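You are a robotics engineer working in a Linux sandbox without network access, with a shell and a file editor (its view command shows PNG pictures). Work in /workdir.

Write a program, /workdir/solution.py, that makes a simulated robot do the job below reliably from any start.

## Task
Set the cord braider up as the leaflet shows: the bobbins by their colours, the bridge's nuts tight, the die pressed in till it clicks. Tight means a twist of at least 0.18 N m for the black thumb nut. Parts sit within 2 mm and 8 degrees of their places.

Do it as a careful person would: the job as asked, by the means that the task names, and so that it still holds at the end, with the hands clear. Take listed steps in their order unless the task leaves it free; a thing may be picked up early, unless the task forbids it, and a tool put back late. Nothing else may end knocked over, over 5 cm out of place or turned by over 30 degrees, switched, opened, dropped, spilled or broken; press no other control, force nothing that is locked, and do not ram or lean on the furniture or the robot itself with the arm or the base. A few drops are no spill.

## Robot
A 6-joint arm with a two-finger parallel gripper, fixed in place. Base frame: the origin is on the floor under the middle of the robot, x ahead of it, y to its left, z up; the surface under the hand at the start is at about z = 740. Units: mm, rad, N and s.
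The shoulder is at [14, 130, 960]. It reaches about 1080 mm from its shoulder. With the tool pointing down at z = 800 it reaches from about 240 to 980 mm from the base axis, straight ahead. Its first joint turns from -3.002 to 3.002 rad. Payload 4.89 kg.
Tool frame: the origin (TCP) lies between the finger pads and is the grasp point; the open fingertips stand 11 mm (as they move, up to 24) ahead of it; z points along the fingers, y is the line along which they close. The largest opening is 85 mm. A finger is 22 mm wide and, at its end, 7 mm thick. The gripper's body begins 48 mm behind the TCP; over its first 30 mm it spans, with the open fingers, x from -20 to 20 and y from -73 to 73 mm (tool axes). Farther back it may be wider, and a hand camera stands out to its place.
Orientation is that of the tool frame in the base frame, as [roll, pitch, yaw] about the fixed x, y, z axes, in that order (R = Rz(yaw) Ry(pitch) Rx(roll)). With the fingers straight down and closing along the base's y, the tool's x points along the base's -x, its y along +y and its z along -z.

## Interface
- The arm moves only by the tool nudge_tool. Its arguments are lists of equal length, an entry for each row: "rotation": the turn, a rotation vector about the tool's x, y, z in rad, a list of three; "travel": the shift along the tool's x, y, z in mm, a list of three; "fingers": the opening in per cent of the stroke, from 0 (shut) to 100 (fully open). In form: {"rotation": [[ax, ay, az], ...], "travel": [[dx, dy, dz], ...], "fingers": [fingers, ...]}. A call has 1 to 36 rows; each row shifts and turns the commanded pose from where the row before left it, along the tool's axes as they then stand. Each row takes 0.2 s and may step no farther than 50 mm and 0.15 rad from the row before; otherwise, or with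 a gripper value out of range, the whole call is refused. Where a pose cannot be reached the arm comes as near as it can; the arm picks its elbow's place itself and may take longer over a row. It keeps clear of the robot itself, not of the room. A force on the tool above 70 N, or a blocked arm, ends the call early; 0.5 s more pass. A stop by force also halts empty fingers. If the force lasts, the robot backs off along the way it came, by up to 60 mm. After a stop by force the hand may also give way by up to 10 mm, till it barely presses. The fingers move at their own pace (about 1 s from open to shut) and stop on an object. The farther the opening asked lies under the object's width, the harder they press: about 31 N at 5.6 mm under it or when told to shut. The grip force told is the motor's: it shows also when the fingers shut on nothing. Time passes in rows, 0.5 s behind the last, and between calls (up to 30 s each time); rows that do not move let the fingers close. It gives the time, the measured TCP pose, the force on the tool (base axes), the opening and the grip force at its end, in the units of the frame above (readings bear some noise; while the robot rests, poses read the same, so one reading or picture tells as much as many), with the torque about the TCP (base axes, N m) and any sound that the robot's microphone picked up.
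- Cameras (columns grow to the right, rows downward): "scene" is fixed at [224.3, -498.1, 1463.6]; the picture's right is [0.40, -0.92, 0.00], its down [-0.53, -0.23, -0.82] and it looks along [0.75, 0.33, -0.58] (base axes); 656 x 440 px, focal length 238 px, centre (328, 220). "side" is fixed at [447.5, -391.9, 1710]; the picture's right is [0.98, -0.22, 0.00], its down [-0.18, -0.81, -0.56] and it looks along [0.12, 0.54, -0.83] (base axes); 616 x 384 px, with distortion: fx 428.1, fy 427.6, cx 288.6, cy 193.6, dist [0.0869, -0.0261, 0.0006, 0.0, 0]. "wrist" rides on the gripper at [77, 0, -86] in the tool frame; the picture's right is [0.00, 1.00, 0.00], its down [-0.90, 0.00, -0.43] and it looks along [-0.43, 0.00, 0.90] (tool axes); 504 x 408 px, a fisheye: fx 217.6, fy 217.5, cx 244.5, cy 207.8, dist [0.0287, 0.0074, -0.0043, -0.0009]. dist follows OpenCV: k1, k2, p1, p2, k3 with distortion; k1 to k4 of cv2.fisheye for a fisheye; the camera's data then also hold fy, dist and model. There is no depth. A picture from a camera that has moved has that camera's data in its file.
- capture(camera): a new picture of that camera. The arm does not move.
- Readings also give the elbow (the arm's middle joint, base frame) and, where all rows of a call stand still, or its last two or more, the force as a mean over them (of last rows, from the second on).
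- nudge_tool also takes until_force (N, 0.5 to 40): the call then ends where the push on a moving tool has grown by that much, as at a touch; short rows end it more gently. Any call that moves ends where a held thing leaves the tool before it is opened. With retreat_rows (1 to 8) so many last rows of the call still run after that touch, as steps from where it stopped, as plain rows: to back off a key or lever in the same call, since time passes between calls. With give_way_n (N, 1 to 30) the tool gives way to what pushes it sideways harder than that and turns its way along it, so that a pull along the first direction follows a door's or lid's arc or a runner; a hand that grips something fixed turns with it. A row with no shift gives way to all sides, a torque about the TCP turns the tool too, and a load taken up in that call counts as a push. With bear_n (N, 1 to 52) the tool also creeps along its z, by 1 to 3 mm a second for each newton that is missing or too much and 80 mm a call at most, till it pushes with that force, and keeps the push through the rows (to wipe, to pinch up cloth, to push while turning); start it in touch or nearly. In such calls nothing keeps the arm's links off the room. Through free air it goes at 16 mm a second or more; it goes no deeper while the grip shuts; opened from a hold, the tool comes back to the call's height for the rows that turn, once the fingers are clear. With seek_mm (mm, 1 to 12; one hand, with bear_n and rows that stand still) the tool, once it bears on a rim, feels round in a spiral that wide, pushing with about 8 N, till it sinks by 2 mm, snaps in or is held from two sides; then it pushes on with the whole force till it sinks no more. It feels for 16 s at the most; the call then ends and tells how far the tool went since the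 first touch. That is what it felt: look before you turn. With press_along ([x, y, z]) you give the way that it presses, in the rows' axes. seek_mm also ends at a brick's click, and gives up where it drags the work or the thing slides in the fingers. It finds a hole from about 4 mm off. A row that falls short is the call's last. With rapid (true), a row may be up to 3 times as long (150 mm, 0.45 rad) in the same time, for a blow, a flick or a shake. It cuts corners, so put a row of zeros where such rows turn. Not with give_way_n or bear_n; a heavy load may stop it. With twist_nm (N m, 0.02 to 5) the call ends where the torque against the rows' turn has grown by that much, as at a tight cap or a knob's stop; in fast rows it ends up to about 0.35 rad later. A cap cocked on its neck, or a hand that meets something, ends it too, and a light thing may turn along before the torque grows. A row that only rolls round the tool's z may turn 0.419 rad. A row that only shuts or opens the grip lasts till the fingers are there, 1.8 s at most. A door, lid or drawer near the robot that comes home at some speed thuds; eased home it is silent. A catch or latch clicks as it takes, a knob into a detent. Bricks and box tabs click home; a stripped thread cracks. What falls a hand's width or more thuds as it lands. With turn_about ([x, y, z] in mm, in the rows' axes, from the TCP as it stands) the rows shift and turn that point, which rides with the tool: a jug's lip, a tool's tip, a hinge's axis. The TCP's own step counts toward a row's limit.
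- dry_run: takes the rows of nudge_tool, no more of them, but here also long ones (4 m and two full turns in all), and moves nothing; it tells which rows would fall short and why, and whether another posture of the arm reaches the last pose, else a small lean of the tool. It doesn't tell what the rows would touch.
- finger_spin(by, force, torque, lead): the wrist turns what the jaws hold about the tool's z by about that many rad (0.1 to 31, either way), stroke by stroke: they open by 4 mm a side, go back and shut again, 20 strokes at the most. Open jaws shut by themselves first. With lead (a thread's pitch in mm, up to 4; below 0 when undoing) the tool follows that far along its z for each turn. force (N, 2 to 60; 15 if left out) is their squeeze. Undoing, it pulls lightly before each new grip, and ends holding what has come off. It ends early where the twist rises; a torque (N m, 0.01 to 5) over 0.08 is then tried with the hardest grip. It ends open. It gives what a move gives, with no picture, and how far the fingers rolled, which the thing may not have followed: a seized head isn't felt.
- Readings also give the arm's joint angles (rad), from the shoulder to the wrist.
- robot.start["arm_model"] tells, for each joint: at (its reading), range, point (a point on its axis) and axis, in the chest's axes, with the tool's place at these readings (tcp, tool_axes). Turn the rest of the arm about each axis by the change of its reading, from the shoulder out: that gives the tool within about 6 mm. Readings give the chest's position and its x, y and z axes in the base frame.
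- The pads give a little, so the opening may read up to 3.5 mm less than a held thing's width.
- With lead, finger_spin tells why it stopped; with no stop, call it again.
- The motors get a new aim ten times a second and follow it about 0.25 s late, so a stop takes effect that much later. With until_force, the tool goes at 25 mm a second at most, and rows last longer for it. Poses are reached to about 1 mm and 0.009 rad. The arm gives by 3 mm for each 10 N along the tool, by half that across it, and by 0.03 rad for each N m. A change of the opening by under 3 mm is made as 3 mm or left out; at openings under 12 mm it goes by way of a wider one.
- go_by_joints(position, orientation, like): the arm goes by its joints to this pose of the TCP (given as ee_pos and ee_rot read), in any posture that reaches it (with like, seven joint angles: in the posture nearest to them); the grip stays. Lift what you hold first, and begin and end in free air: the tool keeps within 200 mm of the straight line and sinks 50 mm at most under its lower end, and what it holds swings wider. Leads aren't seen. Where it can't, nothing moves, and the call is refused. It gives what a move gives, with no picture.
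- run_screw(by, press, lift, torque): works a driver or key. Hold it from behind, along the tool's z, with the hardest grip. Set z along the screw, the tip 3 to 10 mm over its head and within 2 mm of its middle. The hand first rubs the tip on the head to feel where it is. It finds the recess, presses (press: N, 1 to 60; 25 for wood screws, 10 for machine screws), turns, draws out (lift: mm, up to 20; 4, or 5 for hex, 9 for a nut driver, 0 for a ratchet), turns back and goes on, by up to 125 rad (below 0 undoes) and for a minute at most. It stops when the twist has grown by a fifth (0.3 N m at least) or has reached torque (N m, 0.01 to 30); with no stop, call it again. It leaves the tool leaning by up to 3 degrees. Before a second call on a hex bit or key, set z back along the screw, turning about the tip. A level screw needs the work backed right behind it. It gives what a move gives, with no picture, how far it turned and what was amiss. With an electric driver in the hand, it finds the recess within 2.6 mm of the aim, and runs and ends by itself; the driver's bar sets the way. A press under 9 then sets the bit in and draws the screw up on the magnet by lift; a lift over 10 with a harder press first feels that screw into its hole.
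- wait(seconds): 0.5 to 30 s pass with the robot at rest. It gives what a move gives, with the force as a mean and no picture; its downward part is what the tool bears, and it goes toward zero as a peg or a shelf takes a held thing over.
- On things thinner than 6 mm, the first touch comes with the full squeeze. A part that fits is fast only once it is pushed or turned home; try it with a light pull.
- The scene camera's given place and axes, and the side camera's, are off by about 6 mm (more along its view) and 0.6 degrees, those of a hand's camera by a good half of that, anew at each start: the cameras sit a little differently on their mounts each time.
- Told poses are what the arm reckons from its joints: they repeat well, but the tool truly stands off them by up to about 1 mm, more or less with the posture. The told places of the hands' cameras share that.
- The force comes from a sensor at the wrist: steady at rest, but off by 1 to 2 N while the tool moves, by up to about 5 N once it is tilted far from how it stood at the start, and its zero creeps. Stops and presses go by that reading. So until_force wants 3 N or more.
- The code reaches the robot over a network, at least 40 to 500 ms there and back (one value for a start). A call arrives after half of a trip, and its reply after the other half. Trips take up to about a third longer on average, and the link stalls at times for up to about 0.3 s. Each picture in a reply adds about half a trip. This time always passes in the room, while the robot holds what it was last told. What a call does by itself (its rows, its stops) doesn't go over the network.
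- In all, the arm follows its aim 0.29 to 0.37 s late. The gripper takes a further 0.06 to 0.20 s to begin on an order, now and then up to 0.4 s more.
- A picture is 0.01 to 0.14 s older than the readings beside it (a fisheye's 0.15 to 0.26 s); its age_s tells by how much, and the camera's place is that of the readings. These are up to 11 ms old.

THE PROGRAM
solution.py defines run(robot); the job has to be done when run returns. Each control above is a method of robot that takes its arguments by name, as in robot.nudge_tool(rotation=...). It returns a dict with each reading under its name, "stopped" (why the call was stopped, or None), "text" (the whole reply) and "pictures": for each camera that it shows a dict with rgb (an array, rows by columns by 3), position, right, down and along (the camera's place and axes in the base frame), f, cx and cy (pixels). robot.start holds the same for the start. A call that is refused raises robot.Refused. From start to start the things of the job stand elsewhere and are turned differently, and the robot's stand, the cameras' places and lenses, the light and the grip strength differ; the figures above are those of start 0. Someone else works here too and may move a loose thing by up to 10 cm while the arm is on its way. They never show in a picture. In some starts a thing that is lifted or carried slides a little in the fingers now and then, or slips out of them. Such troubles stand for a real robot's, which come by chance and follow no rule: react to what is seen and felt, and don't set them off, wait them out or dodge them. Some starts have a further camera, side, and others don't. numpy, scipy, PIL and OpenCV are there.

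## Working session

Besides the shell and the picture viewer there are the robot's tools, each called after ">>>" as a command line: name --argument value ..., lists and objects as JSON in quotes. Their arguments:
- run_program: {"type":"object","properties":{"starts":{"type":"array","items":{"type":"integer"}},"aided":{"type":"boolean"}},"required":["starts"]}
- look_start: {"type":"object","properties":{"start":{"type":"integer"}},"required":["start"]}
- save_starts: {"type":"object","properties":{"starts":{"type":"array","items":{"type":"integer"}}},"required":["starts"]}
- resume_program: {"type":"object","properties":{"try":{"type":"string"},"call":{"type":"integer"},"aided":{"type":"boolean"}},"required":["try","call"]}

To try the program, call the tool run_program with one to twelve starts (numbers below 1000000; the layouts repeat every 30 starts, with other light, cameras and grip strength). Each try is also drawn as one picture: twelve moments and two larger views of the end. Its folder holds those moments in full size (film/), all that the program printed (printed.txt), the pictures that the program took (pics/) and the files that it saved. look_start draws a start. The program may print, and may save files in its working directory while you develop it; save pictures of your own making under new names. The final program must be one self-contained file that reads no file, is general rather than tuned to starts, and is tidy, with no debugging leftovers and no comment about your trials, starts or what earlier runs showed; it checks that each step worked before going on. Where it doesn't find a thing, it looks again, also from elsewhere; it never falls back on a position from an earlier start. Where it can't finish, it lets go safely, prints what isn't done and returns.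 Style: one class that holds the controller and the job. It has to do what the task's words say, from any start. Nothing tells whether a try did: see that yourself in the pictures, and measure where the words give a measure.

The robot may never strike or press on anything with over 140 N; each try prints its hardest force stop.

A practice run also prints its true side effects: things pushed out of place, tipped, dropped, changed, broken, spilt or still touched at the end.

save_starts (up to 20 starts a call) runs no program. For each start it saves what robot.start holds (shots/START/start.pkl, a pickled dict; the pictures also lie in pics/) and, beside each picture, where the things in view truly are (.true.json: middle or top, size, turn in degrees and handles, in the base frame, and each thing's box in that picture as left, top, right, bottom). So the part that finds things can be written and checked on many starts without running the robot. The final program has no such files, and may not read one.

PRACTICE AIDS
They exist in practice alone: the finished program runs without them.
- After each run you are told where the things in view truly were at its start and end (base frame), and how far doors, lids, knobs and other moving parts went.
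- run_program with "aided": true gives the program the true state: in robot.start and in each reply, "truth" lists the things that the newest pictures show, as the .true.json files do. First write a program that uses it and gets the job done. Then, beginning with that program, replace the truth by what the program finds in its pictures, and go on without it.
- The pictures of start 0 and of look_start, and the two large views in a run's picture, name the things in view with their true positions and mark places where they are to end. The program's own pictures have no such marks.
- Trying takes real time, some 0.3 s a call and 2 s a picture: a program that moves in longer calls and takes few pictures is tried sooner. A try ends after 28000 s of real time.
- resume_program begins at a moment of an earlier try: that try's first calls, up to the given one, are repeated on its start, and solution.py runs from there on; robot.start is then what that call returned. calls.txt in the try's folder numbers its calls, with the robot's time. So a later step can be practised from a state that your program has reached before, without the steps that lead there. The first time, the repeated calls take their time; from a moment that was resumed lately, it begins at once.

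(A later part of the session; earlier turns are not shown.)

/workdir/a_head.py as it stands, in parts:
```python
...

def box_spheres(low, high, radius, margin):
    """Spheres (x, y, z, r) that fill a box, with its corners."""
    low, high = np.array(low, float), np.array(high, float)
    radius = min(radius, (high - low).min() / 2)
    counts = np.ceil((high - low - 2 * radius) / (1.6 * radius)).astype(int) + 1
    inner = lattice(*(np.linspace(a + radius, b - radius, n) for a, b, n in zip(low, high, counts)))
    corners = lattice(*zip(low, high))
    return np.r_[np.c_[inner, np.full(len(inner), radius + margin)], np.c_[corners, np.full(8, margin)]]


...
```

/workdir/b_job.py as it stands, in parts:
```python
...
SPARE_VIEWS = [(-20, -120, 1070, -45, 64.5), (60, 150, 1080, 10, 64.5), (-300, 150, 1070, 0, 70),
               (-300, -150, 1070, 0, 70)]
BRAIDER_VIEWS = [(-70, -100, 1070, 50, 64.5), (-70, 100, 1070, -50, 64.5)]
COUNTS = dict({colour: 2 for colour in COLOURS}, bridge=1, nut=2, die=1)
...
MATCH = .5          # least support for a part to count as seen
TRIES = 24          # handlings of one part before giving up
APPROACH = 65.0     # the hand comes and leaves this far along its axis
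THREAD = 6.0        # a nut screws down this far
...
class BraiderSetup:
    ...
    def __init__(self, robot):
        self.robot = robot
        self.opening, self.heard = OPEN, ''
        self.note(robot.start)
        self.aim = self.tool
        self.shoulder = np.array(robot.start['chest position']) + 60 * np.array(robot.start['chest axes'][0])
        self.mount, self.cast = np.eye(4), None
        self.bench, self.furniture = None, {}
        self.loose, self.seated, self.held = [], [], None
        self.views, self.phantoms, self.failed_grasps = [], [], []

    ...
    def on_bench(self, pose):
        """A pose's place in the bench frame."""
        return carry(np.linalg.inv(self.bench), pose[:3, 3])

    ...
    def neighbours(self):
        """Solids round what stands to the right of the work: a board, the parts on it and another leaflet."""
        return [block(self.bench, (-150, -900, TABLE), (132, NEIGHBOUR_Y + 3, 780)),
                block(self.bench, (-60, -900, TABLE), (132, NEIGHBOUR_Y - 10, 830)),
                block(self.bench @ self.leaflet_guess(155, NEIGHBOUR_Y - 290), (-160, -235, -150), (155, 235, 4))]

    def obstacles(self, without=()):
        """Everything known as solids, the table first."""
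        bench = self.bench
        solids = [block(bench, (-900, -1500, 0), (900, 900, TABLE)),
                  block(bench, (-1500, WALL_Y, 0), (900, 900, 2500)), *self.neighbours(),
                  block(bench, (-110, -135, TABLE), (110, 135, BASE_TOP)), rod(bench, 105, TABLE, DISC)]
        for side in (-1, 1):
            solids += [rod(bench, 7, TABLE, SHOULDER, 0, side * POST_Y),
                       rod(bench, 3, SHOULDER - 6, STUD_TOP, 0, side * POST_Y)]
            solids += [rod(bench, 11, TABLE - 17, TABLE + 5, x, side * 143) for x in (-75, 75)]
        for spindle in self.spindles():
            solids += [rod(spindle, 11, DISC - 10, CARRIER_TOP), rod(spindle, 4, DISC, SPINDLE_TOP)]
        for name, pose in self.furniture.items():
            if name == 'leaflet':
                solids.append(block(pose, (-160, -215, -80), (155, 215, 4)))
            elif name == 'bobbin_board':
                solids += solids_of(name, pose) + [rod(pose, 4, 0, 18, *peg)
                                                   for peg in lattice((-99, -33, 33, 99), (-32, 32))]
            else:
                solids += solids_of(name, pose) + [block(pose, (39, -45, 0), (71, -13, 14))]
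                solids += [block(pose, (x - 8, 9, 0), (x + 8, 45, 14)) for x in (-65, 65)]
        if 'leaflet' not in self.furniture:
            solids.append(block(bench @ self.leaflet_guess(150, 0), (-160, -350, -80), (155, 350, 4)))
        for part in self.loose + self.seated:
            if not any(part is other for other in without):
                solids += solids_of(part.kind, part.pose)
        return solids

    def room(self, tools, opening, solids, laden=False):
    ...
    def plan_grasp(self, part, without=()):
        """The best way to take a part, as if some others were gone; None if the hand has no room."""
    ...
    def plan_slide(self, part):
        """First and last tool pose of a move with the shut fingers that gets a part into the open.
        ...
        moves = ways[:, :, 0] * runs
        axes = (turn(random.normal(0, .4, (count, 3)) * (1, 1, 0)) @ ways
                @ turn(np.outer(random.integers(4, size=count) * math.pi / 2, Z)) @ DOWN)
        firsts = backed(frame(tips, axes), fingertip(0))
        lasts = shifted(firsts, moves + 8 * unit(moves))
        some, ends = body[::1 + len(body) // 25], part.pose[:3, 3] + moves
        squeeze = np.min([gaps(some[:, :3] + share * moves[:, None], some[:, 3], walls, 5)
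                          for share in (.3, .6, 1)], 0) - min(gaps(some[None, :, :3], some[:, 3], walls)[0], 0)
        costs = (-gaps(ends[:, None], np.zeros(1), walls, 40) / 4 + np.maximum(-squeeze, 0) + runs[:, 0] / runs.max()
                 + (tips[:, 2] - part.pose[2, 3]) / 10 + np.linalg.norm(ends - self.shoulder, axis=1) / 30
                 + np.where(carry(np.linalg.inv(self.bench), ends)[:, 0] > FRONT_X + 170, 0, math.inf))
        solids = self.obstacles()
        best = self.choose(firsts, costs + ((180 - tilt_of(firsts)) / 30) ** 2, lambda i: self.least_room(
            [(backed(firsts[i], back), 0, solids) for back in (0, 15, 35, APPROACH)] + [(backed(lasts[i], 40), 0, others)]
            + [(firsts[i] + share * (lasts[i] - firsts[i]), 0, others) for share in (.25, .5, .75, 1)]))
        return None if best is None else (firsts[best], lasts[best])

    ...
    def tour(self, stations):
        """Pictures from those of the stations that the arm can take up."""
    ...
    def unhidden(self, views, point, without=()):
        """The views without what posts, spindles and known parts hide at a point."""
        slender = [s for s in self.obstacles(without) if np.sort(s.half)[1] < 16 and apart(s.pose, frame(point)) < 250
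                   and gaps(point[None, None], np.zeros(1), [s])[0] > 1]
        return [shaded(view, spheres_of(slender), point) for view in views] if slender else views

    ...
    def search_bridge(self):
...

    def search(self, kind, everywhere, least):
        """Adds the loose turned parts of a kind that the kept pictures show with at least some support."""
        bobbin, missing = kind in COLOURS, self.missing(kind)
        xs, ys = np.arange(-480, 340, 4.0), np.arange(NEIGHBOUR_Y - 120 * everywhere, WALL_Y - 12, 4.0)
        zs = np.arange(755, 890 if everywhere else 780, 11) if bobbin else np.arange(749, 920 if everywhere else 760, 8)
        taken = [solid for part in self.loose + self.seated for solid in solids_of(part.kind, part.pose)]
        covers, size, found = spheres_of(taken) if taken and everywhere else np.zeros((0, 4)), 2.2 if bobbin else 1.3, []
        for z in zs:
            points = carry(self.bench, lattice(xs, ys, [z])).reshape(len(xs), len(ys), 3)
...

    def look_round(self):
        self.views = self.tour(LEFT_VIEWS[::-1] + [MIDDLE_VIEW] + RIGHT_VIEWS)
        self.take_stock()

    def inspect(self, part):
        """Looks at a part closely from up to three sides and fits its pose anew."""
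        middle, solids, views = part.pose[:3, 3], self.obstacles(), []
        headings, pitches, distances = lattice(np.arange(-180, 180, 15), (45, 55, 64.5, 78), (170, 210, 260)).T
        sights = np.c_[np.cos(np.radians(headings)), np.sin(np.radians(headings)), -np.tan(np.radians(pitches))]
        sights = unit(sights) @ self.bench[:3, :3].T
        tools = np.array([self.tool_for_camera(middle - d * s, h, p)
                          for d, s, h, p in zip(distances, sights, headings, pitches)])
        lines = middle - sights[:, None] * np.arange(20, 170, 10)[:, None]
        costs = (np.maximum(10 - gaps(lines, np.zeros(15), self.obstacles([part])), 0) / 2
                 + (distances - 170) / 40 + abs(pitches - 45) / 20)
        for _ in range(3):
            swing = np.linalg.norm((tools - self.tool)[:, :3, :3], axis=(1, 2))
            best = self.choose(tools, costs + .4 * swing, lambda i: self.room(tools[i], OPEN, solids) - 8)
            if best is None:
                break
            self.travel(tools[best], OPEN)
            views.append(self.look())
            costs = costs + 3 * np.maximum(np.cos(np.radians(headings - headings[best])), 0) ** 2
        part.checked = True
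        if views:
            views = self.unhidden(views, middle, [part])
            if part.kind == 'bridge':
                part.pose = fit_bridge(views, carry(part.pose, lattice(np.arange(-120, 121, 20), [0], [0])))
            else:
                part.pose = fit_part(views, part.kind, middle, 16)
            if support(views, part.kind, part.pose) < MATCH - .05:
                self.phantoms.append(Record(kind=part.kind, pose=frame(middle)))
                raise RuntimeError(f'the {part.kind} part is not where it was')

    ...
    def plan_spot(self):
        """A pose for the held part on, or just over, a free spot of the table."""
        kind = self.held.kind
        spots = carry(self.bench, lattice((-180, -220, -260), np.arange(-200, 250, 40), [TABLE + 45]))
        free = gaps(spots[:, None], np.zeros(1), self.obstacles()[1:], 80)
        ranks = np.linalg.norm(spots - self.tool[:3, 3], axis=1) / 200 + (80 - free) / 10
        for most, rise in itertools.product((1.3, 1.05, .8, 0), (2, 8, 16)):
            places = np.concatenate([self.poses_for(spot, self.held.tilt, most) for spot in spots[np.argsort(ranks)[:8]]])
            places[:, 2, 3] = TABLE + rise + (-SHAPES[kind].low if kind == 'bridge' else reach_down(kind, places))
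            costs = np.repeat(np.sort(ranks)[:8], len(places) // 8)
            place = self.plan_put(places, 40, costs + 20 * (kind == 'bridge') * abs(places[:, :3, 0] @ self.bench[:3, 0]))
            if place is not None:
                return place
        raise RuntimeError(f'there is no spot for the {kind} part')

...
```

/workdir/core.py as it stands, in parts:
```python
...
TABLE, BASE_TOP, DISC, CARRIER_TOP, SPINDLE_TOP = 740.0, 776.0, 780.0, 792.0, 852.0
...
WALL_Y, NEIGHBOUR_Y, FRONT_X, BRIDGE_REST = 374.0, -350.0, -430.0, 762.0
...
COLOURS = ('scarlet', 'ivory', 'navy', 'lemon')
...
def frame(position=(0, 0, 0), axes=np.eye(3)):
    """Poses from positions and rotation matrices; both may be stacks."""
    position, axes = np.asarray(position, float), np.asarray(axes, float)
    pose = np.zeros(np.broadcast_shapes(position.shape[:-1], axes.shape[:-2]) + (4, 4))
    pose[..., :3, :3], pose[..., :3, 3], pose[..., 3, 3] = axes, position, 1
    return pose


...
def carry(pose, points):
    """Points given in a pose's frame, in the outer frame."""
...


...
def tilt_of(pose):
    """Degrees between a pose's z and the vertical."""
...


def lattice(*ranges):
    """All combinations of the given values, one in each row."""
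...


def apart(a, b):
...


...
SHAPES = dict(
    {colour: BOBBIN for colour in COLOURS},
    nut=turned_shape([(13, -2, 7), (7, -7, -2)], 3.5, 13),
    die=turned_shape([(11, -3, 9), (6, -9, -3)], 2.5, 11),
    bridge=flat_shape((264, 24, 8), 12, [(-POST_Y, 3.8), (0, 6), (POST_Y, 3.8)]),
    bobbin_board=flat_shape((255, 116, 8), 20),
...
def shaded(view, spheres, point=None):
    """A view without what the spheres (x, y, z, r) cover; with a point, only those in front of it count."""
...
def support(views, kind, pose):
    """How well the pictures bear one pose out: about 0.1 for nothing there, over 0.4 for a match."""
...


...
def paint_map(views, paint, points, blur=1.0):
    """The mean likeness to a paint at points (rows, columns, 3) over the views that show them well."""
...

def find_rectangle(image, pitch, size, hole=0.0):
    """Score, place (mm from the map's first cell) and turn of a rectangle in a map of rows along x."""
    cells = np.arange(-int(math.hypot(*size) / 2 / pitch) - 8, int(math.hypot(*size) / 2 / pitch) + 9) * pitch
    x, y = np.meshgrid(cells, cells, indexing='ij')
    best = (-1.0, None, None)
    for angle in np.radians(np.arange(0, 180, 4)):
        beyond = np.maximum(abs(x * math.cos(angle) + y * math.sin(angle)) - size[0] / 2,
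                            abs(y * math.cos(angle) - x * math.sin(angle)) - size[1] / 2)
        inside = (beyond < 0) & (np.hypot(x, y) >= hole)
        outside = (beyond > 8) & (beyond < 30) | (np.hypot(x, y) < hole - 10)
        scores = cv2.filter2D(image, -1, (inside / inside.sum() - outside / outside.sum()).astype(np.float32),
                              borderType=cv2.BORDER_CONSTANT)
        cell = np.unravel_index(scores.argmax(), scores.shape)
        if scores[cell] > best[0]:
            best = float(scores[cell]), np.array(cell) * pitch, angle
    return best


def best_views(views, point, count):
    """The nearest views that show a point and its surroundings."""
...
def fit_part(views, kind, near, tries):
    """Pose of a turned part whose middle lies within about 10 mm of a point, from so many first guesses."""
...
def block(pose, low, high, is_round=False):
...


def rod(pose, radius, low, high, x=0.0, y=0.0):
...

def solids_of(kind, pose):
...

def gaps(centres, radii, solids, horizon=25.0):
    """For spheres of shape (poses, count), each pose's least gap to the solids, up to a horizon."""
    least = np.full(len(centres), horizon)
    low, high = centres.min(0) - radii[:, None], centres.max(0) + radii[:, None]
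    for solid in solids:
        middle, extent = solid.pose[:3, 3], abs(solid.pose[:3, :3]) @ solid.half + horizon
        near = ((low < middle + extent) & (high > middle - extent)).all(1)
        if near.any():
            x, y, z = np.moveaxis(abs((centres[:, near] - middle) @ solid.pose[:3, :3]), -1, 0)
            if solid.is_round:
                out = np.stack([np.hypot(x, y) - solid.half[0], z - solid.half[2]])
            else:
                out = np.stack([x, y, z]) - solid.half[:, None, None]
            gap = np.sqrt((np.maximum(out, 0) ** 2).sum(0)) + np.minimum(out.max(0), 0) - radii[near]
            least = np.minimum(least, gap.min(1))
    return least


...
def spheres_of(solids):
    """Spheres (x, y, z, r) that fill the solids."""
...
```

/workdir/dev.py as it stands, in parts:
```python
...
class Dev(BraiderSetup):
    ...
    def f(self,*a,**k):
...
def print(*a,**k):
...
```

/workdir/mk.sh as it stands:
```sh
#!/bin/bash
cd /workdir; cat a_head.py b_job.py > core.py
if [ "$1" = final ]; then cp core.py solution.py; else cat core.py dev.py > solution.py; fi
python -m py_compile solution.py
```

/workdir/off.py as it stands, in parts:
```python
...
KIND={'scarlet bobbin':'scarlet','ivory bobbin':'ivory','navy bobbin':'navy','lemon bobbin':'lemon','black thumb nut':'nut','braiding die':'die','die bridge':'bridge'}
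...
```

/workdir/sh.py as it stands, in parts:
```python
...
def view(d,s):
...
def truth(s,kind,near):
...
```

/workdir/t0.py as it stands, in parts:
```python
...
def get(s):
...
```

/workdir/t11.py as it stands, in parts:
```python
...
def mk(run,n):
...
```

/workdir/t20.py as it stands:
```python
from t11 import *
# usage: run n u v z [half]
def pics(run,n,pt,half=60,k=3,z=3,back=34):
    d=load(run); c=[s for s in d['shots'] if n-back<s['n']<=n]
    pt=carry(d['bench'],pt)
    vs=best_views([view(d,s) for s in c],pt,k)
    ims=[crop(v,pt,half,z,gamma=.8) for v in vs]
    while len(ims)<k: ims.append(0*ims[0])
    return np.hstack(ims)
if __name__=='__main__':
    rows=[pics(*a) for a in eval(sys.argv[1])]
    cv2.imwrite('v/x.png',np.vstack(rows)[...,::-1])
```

View /workdir/v/x.png

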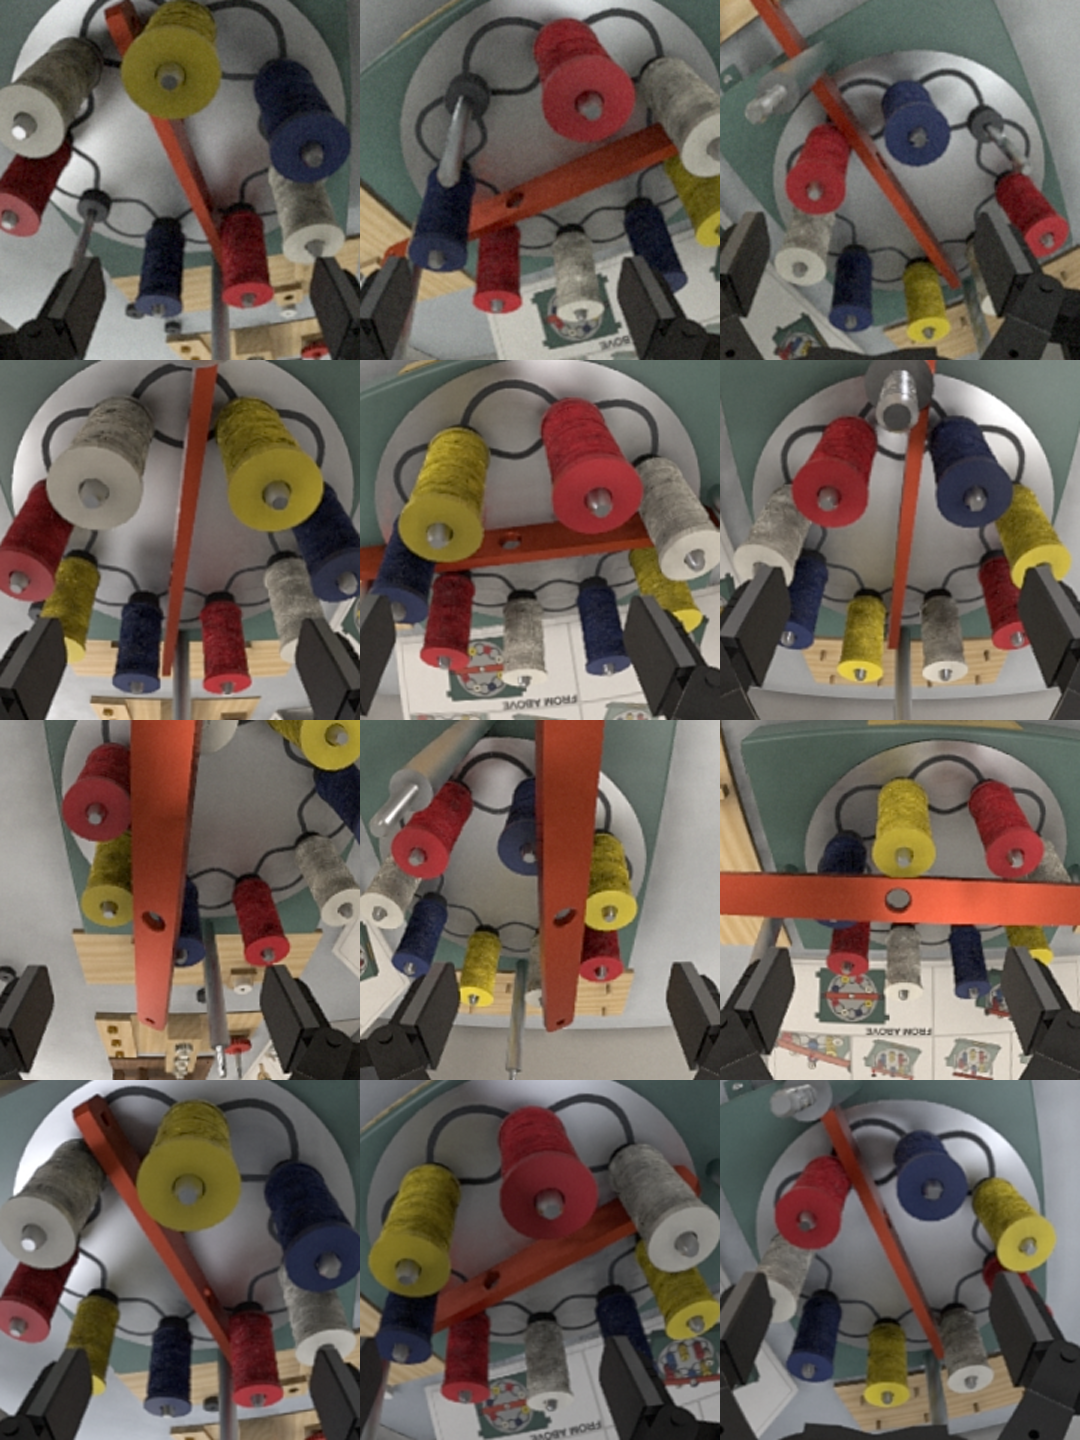

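```bash
cd /workdir; cat > t21.py <<'E'
from t11 import *
def round_views(d,n):
    c=[s for s in d['shots'] if s['n']<=n and 'look_round' in s['tag']]
    out=[c[-1]]
    for s in c[-2::-1]:
        if out[-1]['n']-s['n']>5: break
        out.append(s)
    return out[::-1]
if __name__=='__main__':
  for run,n,kind,pt in (('032_start30',653,'nut',(20,-148,751)),('032_start30',1460,'die',(-122,-12,751)),('032_start34',535,'nut',(143,65,753)),('032_start34',810,'die',(-16,5,791)),('032_start43',840,'die',(0,0,790))):
    d,s,j=mk(run,n); ss=round_views(d,n); s=ss[-1]; vs=[view(d,s) for s in ss]; t=truth(s,kind,carry(d['bench'],pt)); c=np.array(t['centre'])
    j.loose=[]
    print(run,kind,[s['n'] for s in ss],j.on_bench(frame(c)),t['tilt'])
    for k in (6,len(vs)):
        pts=c+lattice(np.arange(-40,41,4.),np.arange(-40,41,4.),[0]).reshape(21,21,3); p=paint_map(vs[:k],kind,pts); pk=cv2.GaussianBlur(p,(0,0),1.3)-.8*cv2.GaussianBlur(p,(0,0),3.9)
        b=best_views(j.unhidden(vs[:k],c),c,4); pose=fit_part(b,kind,c+(2,2,2),3)
        print('   views',k,'paint',p[9:12,9:12].max().round(2),'peak',pk[9:12,9:12].max().round(2),'n',len(b),'fit',pose[:3,3]-c,tilt_of(pose).round(),'support',round(support(b,kind,pose),2),[round(support([v],kind,pose),2) for v in b])
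    part=Record(kind=kind,pose=pose,checked=True); j.loose=[part]; g=j.plan_grasp(part); print('   grasp',g is not None,'slide',j.plan_slide(part) is not None)
E
OMP_NUM_THREADS=1 python t21.py
```

```text
032_start30 nut [632, 635, 638, 641, 644, 647, 650, 653] [  20.77 -149.41  751.  ] 160
   views 6 paint 0.7 peak 0.36 n 2 fit [ 0.86  1.53 -4.  ] 0.0 support 0.51 [0.54, 0.41]
   views 8 paint 0.71 peak 0.38 n 4 fit [-3.74 -5.06  3.29] 93.0 support 0.49 [0.46, 0.44, 0.46, 0.22]
   grasp True slide True
032_start30 die [1436, 1439, 1442, 1445, 1448, 1451, 1454, 1457] [-121.33  -13.52  751.  ] 90
   views 6 paint 0.75 peak 0.3 n 4 fit [ 3.49 -2.77  4.29] 89.0 support 0.5 [0.43, 0.44, 0.41, 0.47]
   views 8 paint 0.79 peak 0.3 n 4 fit [-0.15  1.48  0.24] 85.0 support 0.49 [0.49, 0.37, 0.41, 0.46]
   grasp True slide True
032_start34 nut [479, 482, 485, 488, 491, 494, 497, 500] [  64.58 -143.26  753.  ] 90
   views 6 paint 0.5 peak 0.26 n 4 fit [ 2.48 -4.95  6.08] 111.0 support 0.42 [0.44, 0.3, 0.37, 0.38]
   views 8 paint 0.36 peak 0.19 n 4 fit [ 2.48 -4.95  6.08] 111.0 support 0.42 [0.44, 0.3, 0.37, 0.38]
   grasp True slide True
032_start34 die [787, 790, 793, 796, 799, 802, 805, 808] [-16.9    5.85 791.  ] 90
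   views 6 paint 0.76 peak 0.3 n 4 fit [0.21 0.3  1.53] 92.0 support 0.61 [0.57, 0.58, 0.52, 0.53]
   views 8 paint 0.81 peak 0.31 n 4 fit [ 0.53 -0.25 -0.06] 93.0 support 0.62 [0.6, 0.47, 0.59, 0.57]
   grasp False slide False
032_start43 die [815, 818, 821, 824, 827, 830, 833, 836] [  9.4  -13.29 790.  ] 49
   views 6 paint 0.3 peak 0.09 n 3 fit [ 2.08  0.93 -0.53] 47.0 support 0.74 [0.56, 0.9, 0.48]
   views 8 paint 0.47 peak 0.17 n 4 fit [ 1.71  0.95 -0.43] 46.0 support 0.79 [0.56, 0.91, 0.79, 0.48]
   grasp False slide False
```

```bash
cd /workdir; cp a_head.py v/a_head_4.py; cp b_job.py v/b_job_4.py; python - <<'E'
import re
b=open('b_job.py').read()
i=b.index("    def search(self, kind, everywhere, least):"); k=b.index("    def look_round(self):")
b=b[:i]+'''    def likely_spots(self, kind, everywhere):
        """Points where the pictures show a blob of a part's paint, with its strength; new blobs count more."""
        bobbin, parts = kind in COLOURS, self.loose + self.seated
        xs, ys = np.arange(-480, 340, 4.0), np.arange(NEIGHBOUR_Y - 120 * everywhere, WALL_Y - 12, 4.0)
        zs = np.arange(755, 890 if everywhere else 780, 11) if bobbin else np.arange(749, 920 if everywhere else 760, 8)
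        covers, spots = spheres_of(solids_of_parts(parts)) if parts and everywhere else np.zeros((0, 4)), []
        for z in zs:
            points = carry(self.bench, lattice(xs, ys, [z])).reshape(len(xs), len(ys), 3)
            views = [shaded(view, covers[covers[:, 2] > z - 4]) for view in self.views]
            peaks = blobs(views, kind, points)
            if everywhere and self.first_views:
                peaks -= .7 * np.maximum(blobs(self.first_views, kind, points), 0)
            borne = (z < 800) | (np.linalg.norm((points - self.bench[:3, 3])[..., :2], axis=-1) < 150)
            spots.append(np.c_[points[borne & (peaks > .1)], peaks[borne & (peaks > .1)]])
        return np.concatenate(spots)

    def search(self, kind, everywhere, least):
        """Adds the loose turned parts of a kind that the kept pictures show with at least some trust.

        Trust is the pictures' support, less what was there from the first and what has led to trouble.
        """
        shape, missing, found = SHAPES[kind], self.missing(kind), []
        closed = [block(self.furniture['leaflet'], (-175, -222, -150), (155, 222, 8)), *self.neighbours(),
                  block(self.bench, (-112, -137, 0), (112, 137, BASE_TOP if everywhere else 900))]
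        spots, taken = self.likely_spots(kind, everywhere), closed + solids_of_parts(self.loose + self.seated)
        for _ in range(missing + 3 + 5 * everywhere):
            spots, taken = spots[gaps(spots[:, None, :3], np.zeros(1), taken) > 3] if len(spots) else spots, []
            if not len(spots) or sum(part.trust > MATCH + .15 for part in found) >= missing:
                break
            point = spots[spots[:, 3].argmax(), :3]
            taken.append(rod(frame(point), 14, -30, 30))
            views = best_views(self.unhidden(self.views, point), point, 4)
            if len(views) < 2:
                continue
            pose = fit_part(views, kind, point, 3)
            match, earlier = support(views, kind, pose), best_views(self.first_views, point, 4)
            trust = (match - .6 * max(support(earlier, kind, pose) - .2 if earlier else 0, 0)
                     - .06 * sum(apart(pose, other) < 20 for other in self.doubted))
            print('    cand',kind,self.on_bench(pose).round(),round(spots[:,3].max(),2),round(match,2),round(trust,2)) if DEBUG else 0
            if (trust > least and gaps(pose[None, None, :3, 3], np.zeros(1), closed)[0] > 0
                    and all(apart(pose, part.pose) > 18 for part in self.loose + self.seated + found)):
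                found.append(Record(kind=kind, pose=pose, match=match, trust=trust,
                                    checked=kind in COLOURS and tilt_of(pose) < 1))
                taken.append(rod(pose, shape.radius + 10, shape.low - 10, shape.high + 10))
        self.loose += sorted(found, key=lambda part: -part.trust)[:missing]

    def take_stock(self):
        """Finds all loose parts in the kept pictures, and looks from more places for any that are missing."""
        self.loose = []
        for everywhere, stations, least in ((False, [], .61), (True, BRAIDER_VIEWS, .61), (True, SPARE_VIEWS, .33)):
            if any(map(self.missing, COUNTS)):
                self.views += self.tour(stations)
            for kind in filter(self.missing, COUNTS):
                if kind == 'bridge':
                    self.search_bridge()
                else:
                    self.search(kind, everywhere, min(least, MATCH) if kind in COLOURS else least)
        if self.loose and not self.first_views:
            self.first_views = [shaded(view, spheres_of(solids_of_parts(self.loose))) for view in self.views]

'''+b[k:]
b=b.replace("self.views, self.phantoms, self.failed_grasps = [], [], []","self.views, self.first_views, self.doubted, self.failed_grasps = [], [], [], []")
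b=b.replace("TRIES = 24 ","DEBUG=0\nTRIES = 24 ")
b=b.replace('''        for part in self.loose + self.seated:
            if not any(part is other for other in without):
                solids += solids_of(part.kind, part.pose)
        return solids
''','''        return solids + solids_of_parts(other_than(self.loose + self.seated, *without))
''')
open('b_job.py','w').write(b)
a=open('a_head.py').read()
a=a.replace('''def gaps(centres''','''def solids_of_parts(parts):
    return [solid for part in parts for solid in solids_of(part.kind, part.pose)]


def other_than(parts, *some):
    return [part for part in parts if not any(part is one for one in some)]


def gaps(centres''',1)
a=a.replace('''def find_rectangle(''','''def blobs(views, kind, points):
    """How much a turned part's paint stands out from its surroundings at points 4 mm apart."""
    paint, size = paint_map(views, kind, points), 2.2 if kind in COLOURS else 1.3
    return cv2.GaussianBlur(paint, (0, 0), size) - .8 * cv2.GaussianBlur(paint, (0, 0), 3 * size)


def find_rectangle(''',1)
open('a_head.py','w').write(a)
E
./mk.sh; cat > t22.py <<'E'
from t21 import *
import core; core.DEBUG=1
cases=(('032_start30',653,'nut',(20,-148,751)),('032_start30',1460,'die',(-122,-12,751)),('032_start34',535,'nut',(143,65,753)),('032_start34',810,'die',(-16,5,791)),('032_start43',840,'die',(0,0,790)))
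run,n,kind,pt=cases[int(sys.argv[1])]
d,s,j=mk(run,n); ss=round_views(d,n); s=ss[-1]; j.views=[view(d,s) for s in ss]; t=truth(s,kind,carry(d['bench'],pt)); c=np.array(t['centre'])
first=[s for s in d['shots'] if 'find_braider' in s['tag']]; s1=[s for s in d['shots'] if s['loose'] and len(s['loose'])==12][0]
j.first_views=[shaded(view(d,s),spheres_of(solids_of_parts([Record(kind=k,pose=p) for k,p in s1['loose']]))) for s in first]
d,s,j2=mk(run,n+8); j.loose=[p for p in j2.loose if p.kind!=kind or apart(p.pose,frame(carry(d['bench'],(0,0,750))))<300 and min(np.linalg.norm(p.pose[:3,3]-t['centre']) for t in s['truth'] if KIND.get(t['name'])==kind)<6 and apart(p.pose,frame(c))>20]
print(run,kind,j.on_bench(frame(c)),j.missing(kind))
for ev in (0,1):
    print('  ev',ev); j.search(kind,ev,9)
E
for i in 0 1 2 3 4; do OMP_NUM_THREADS=1 python t22.py $i > v/o$i.txt 2>&1 & done; wait; cat v/o[0-4].txt
```

```text
032_start30 nut [  20.77 -149.41  751.  ] 1
  ev 0
    cand nut [  21. -148.  747.] 0.39 0.55 0.55
    cand nut [-48. 365. 753.] 0.28 0.36 0.27
    cand nut [-149.  365.  752.] 0.27 0.35 0.27
    cand nut [  9. 365. 753.] 0.27 0.32 0.23
  ev 1
    cand nut [   1. -121.  904.] 0.45 0.55 0.48
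    cand nut [  21. -148.  747.] 0.44 0.55 0.55
    cand nut [-49. 364. 753.] 0.3 0.37 0.29
    cand nut [-372.  -38.  798.] 0.21 0.47 0.45
    cand nut [-405.  -52.  766.] 0.21 0.45 0.45
    cand nut [  91. -100.  911.] 0.21 0.49 0.47
    cand nut [-390.  -45.  781.] 0.21 0.44 0.44
    cand nut [-424.  -61.  754.] 0.2 0.38 0.38
    cand nut [  18. -155.  754.] 0.2 0.51 0.51
032_start30 die [-121.33  -13.52  751.  ] 1
  ev 0
    cand die [163.  81. 755.] 0.4 0.6 0.37
    cand die [163.  69. 751.] 0.36 0.6 0.39
    cand die [-121.  -12.  751.] 0.35 0.49 0.49
    cand die [ 170. -145.  754.] 0.31 0.53 0.38
  ev 1
    cand die [-121.  -12.  751.] 0.35 0.49 0.49
    cand die [ 64. -28. 848.] 0.35 0.62 0.58
    cand die [-26.  61. 844.] 0.32 0.53 0.51
    cand die [ 48.  24. 922.] 0.32 0.42 0.41
    cand die [ 78. -58. 770.] 0.32 0.54 0.43
    cand die [ 94. -78. 891.] 0.3 0.37 0.34
    cand die [ 50.  11. 901.] 0.29 0.42 0.4
    cand die [-67.   1. 778.] 0.29 0.48 0.38
032_start34 nut [  64.58 -143.26  753.  ] 1
  ev 0
    cand nut [   2. -232.  752.] 0.57 0.72 0.72
    cand nut [-17. 368. 754.] 0.27 0.39 0.29
    cand nut [-38. 365. 753.] 0.26 0.36 0.26
    cand nut [-265.  364.  752.] 0.24 0.41 0.26
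  ev 1
    cand nut [   1. -231.  751.] 0.59 0.69 0.69
    cand nut [  58. -152.  787.] 0.32 0.38 0.33
    cand nut [  44. -152.  761.] 0.31 0.42 0.42
    cand nut [   1. -231.  751.] 0.24 0.69 0.69
    cand nut [  71. -149.  753.] 0.23 0.4 0.37
    cand nut [351. 210. 764.] 0.22 0.4 0.31
    cand nut [   2. -232.  751.] 0.21 0.72 0.72
    cand nut [313. 257. 791.] 0.21 0.32 0.32
    cand nut [-366.  -42.  811.] 0.21 0.45 0.38
032_start34 die [-16.9    5.85 791.  ] 1
  ev 0
    cand die [ 175. -166.  751.] 0.32 0.48 0.34
    cand die [181. 162. 756.] 0.31 0.47 0.32
    cand die [178.  63. 755.] 0.31 0.61 0.39
    cand die [ 176. -106.  750.] 0.3 0.51 0.37
  ev 1
    cand die [ 64. -27. 848.] 0.32 0.61 0.57
    cand die [-28.  76. 844.] 0.31 0.45 0.41
    cand die [-17.   5. 791.] 0.29 0.62 0.62
    cand die [ 82. -51. 772.] 0.28 0.53 0.39
    cand die [-67.  -1. 781.] 0.28 0.51 0.37
    cand die [ 64. -27. 848.] 0.27 0.57 0.51
    cand die [ 52.  19. 920.] 0.26 0.34 0.34
    cand die [-26.  83. 902.] 0.25 0.44 0.41
    cand die [-25.  64. 848.] 0.24 0.49 0.49
032_start43 die [  9.4  -13.29 790.  ] 1
  ev 0
    cand die [180.  84. 754.] 0.32 0.58 0.38
    cand die [173. -43. 757.] 0.32 0.53 0.37
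    cand die [175.  98. 752.] 0.31 0.63 0.4
    cand die [172. -89. 754.] 0.31 0.57 0.39
  ev 1
    cand die [-29.  62. 842.] 0.31 0.54 0.53
    cand die [ 64. -29. 849.] 0.29 0.6 0.55
    cand die [-65.   1. 785.] 0.29 0.53 0.36
    cand die [ 39. -94. 810.] 0.27 0.68 0.67
    cand die [ 40.  37. 822.] 0.26 0.41 0.39
    cand die [ 11. -12. 789.] 0.26 0.68 0.68
    cand die [118. -93. 910.] 0.26 0.43 0.4
    cand die [  53. -146.  917.] 0.25 0.33 0.33
    cand die [-48. -36. 920.] 0.24 0.35 0.35
```

```bash
cd /workdir; python - <<'E'
b=open('b_job.py').read()
b=b.replace('''            borne = (z < 800) | (np.linalg.norm((points - self.bench[:3, 3])[..., :2], axis=-1) < 150)
            spots.append(np.c_[points[borne & (peaks > .1)], peaks[borne & (peaks > .1)]])
        return np.concatenate(spots)
''','''            spots.append(np.c_[points[peaks > .1], peaks[peaks > .1]])
        return np.concatenate(spots)
''')
b=b.replace('''        spots, taken = self.likely_spots(kind, everywhere), closed + solids_of_parts(self.loose + self.seated)
        for _ in range(missing + 3 + 5 * everywhere):
            spots, taken = spots[gaps(spots[:, None, :3], np.zeros(1), taken) > 3] if len(spots) else spots, []
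            if not len(spots) or sum(part.trust > MATCH + .15 for part in found) >= missing:
                break
            point = spots[spots[:, 3].argmax(), :3]
            taken.append(rod(frame(point), 14, -30, 30))
''','''        closed += solids_of_parts(part for part in self.loose + self.seated if part.kind != 'bridge')
        bearers = self.obstacles()

        def possible(points):
            return (distances(points, closed) > 3) & (distances(points, bearers) < shape.high + 12)

        spots = self.likely_spots(kind, everywhere)
        spots = spots[possible(spots[:, :3])]
        for _ in range(missing + 3 + 5 * everywhere):
            if not len(spots) or sum(part.trust > MATCH + .15 for part in found) >= missing:
                break
            point = spots[spots[:, 3].argmax(), :3]
            spots = spots[distances(spots[:, :3], [rod(frame(point), 17, -33, 33)]) > 0]
''')
b=b.replace('''            if (trust > least and gaps(pose[None, None, :3, 3], np.zeros(1), closed)[0] > 0
                    and all(apart(pose, part.pose) > 18 for part in self.loose + self.seated + found)):
''','''            if trust > least and possible(pose[None, :3, 3])[0] and all(apart(pose, f.pose) > 18 for f in found):
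''')
b=b.replace('''                taken.append(rod(pose, shape.radius + 10, shape.low - 10, shape.high + 10))
''','''                spots = spots[distances(spots[:, :3], solids_of(kind, pose)) > 13]
''')
b=b.replace("round(spots[:,3].max(),2),","possible(pose[None,:3,3])[0],")
b=b.replace("headings, pitches, distances = lattice","headings, pitches, ranges = lattice").replace("zip(distances, sights","zip(ranges, sights").replace("(distances - 170)","(ranges - 170)")
b=b.replace("gaps(point[None, None], np.zeros(1), [s])[0] > 1","distances(point[None], [s])[0] > 1")
b=b.replace("free = gaps(spots[:, None], np.zeros(1), self.obstacles()[1:], 80)","free = distances(spots, self.obstacles()[1:])")
b=b.replace("-gaps(ends[:, None], np.zeros(1), walls, 40) / 4","-np.minimum(distances(ends, walls), 40) / 4")
open('b_job.py','w').write(b)
a=open('a_head.py').read()
a=a.replace('''def box_spheres(''','''def distances(points, solids):
    """How far each point is from the nearest solid, up to 80 mm."""
    return gaps(points[:, None], np.zeros(1), solids, 80.0) if len(points) else np.zeros(0)


def box_spheres(''',1)
open('a_head.py','w').write(a)
E
./mk.sh; for i in 0 1 2 3 4; do OMP_NUM_THREADS=1 python t22.py $i > v/o$i.txt 2>&1 & done; wait; cat v/o[0-4].txt | grep -v False;  OMP_NUM_THREADS=1 python t20.py "[('032_start34',500,(65,-143,753),40,4,3.5)]"
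```

```text
032_start30 nut [  20.77 -149.41  751.  ] 1
  ev 0
    cand nut [  21. -148.  747.] True 0.55 0.55
    cand nut [-48. 365. 753.] True 0.36 0.27
    cand nut [-149.  365.  752.] True 0.35 0.27
    cand nut [  9. 365. 753.] True 0.32 0.23
  ev 1
    cand nut [  21. -148.  747.] True 0.55 0.55
    cand nut [-49. 364. 753.] True 0.37 0.29
    cand nut [-420.  -65.  758.] True 0.43 0.43
    cand nut [  18. -155.  754.] True 0.51 0.51
    cand nut [-428.  -70.  752.] True 0.43 0.43
    cand nut [-417.  -37.  757.] True 0.44 0.44
032_start30 die [-121.33  -13.52  751.  ] 1
  ev 0
    cand die [-121.  -12.  751.] True 0.49 0.49
  ev 1
    cand die [-121.  -12.  751.] True 0.49 0.49
    cand die [ 36. -96. 811.] True 0.66 0.66
032_start34 nut [  64.58 -143.26  753.  ] 1
  ev 0
    cand nut [   2. -232.  752.] True 0.72 0.72
    cand nut [-17. 368. 754.] True 0.39 0.29
    cand nut [-38. 365. 753.] True 0.36 0.26
    cand nut [-265.  364.  752.] True 0.41 0.26
  ev 1
    cand nut [   1. -231.  751.] True 0.69 0.69
    cand nut [  44. -152.  761.] True 0.42 0.42
    cand nut [  58. -152.  782.] True 0.42 0.41
    cand nut [  71. -149.  753.] True 0.4 0.37
    cand nut [   2. -232.  751.] True 0.72 0.72
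    cand nut [ 65.  -2. 788.] True 0.57 0.48
032_start34 die [-16.9    5.85 791.  ] 1
  ev 0
  ev 1
    cand die [-17.   5. 791.] True 0.62 0.62
    cand die [-67.  -1. 781.] True 0.51 0.37
    cand die [-26.  83. 902.] True 0.44 0.41
032_start43 die [  9.4  -13.29 790.  ] 1
  ev 0
  ev 1
    cand die [-65.   1. 785.] True 0.53 0.36
    cand die [ 39. -94. 810.] True 0.68 0.67
    cand die [ 40.  37. 822.] True 0.41 0.39
    cand die [ 11. -12. 789.] True 0.68 0.68
    cand die [-15. -62. 884.] True 0.35 0.35
```

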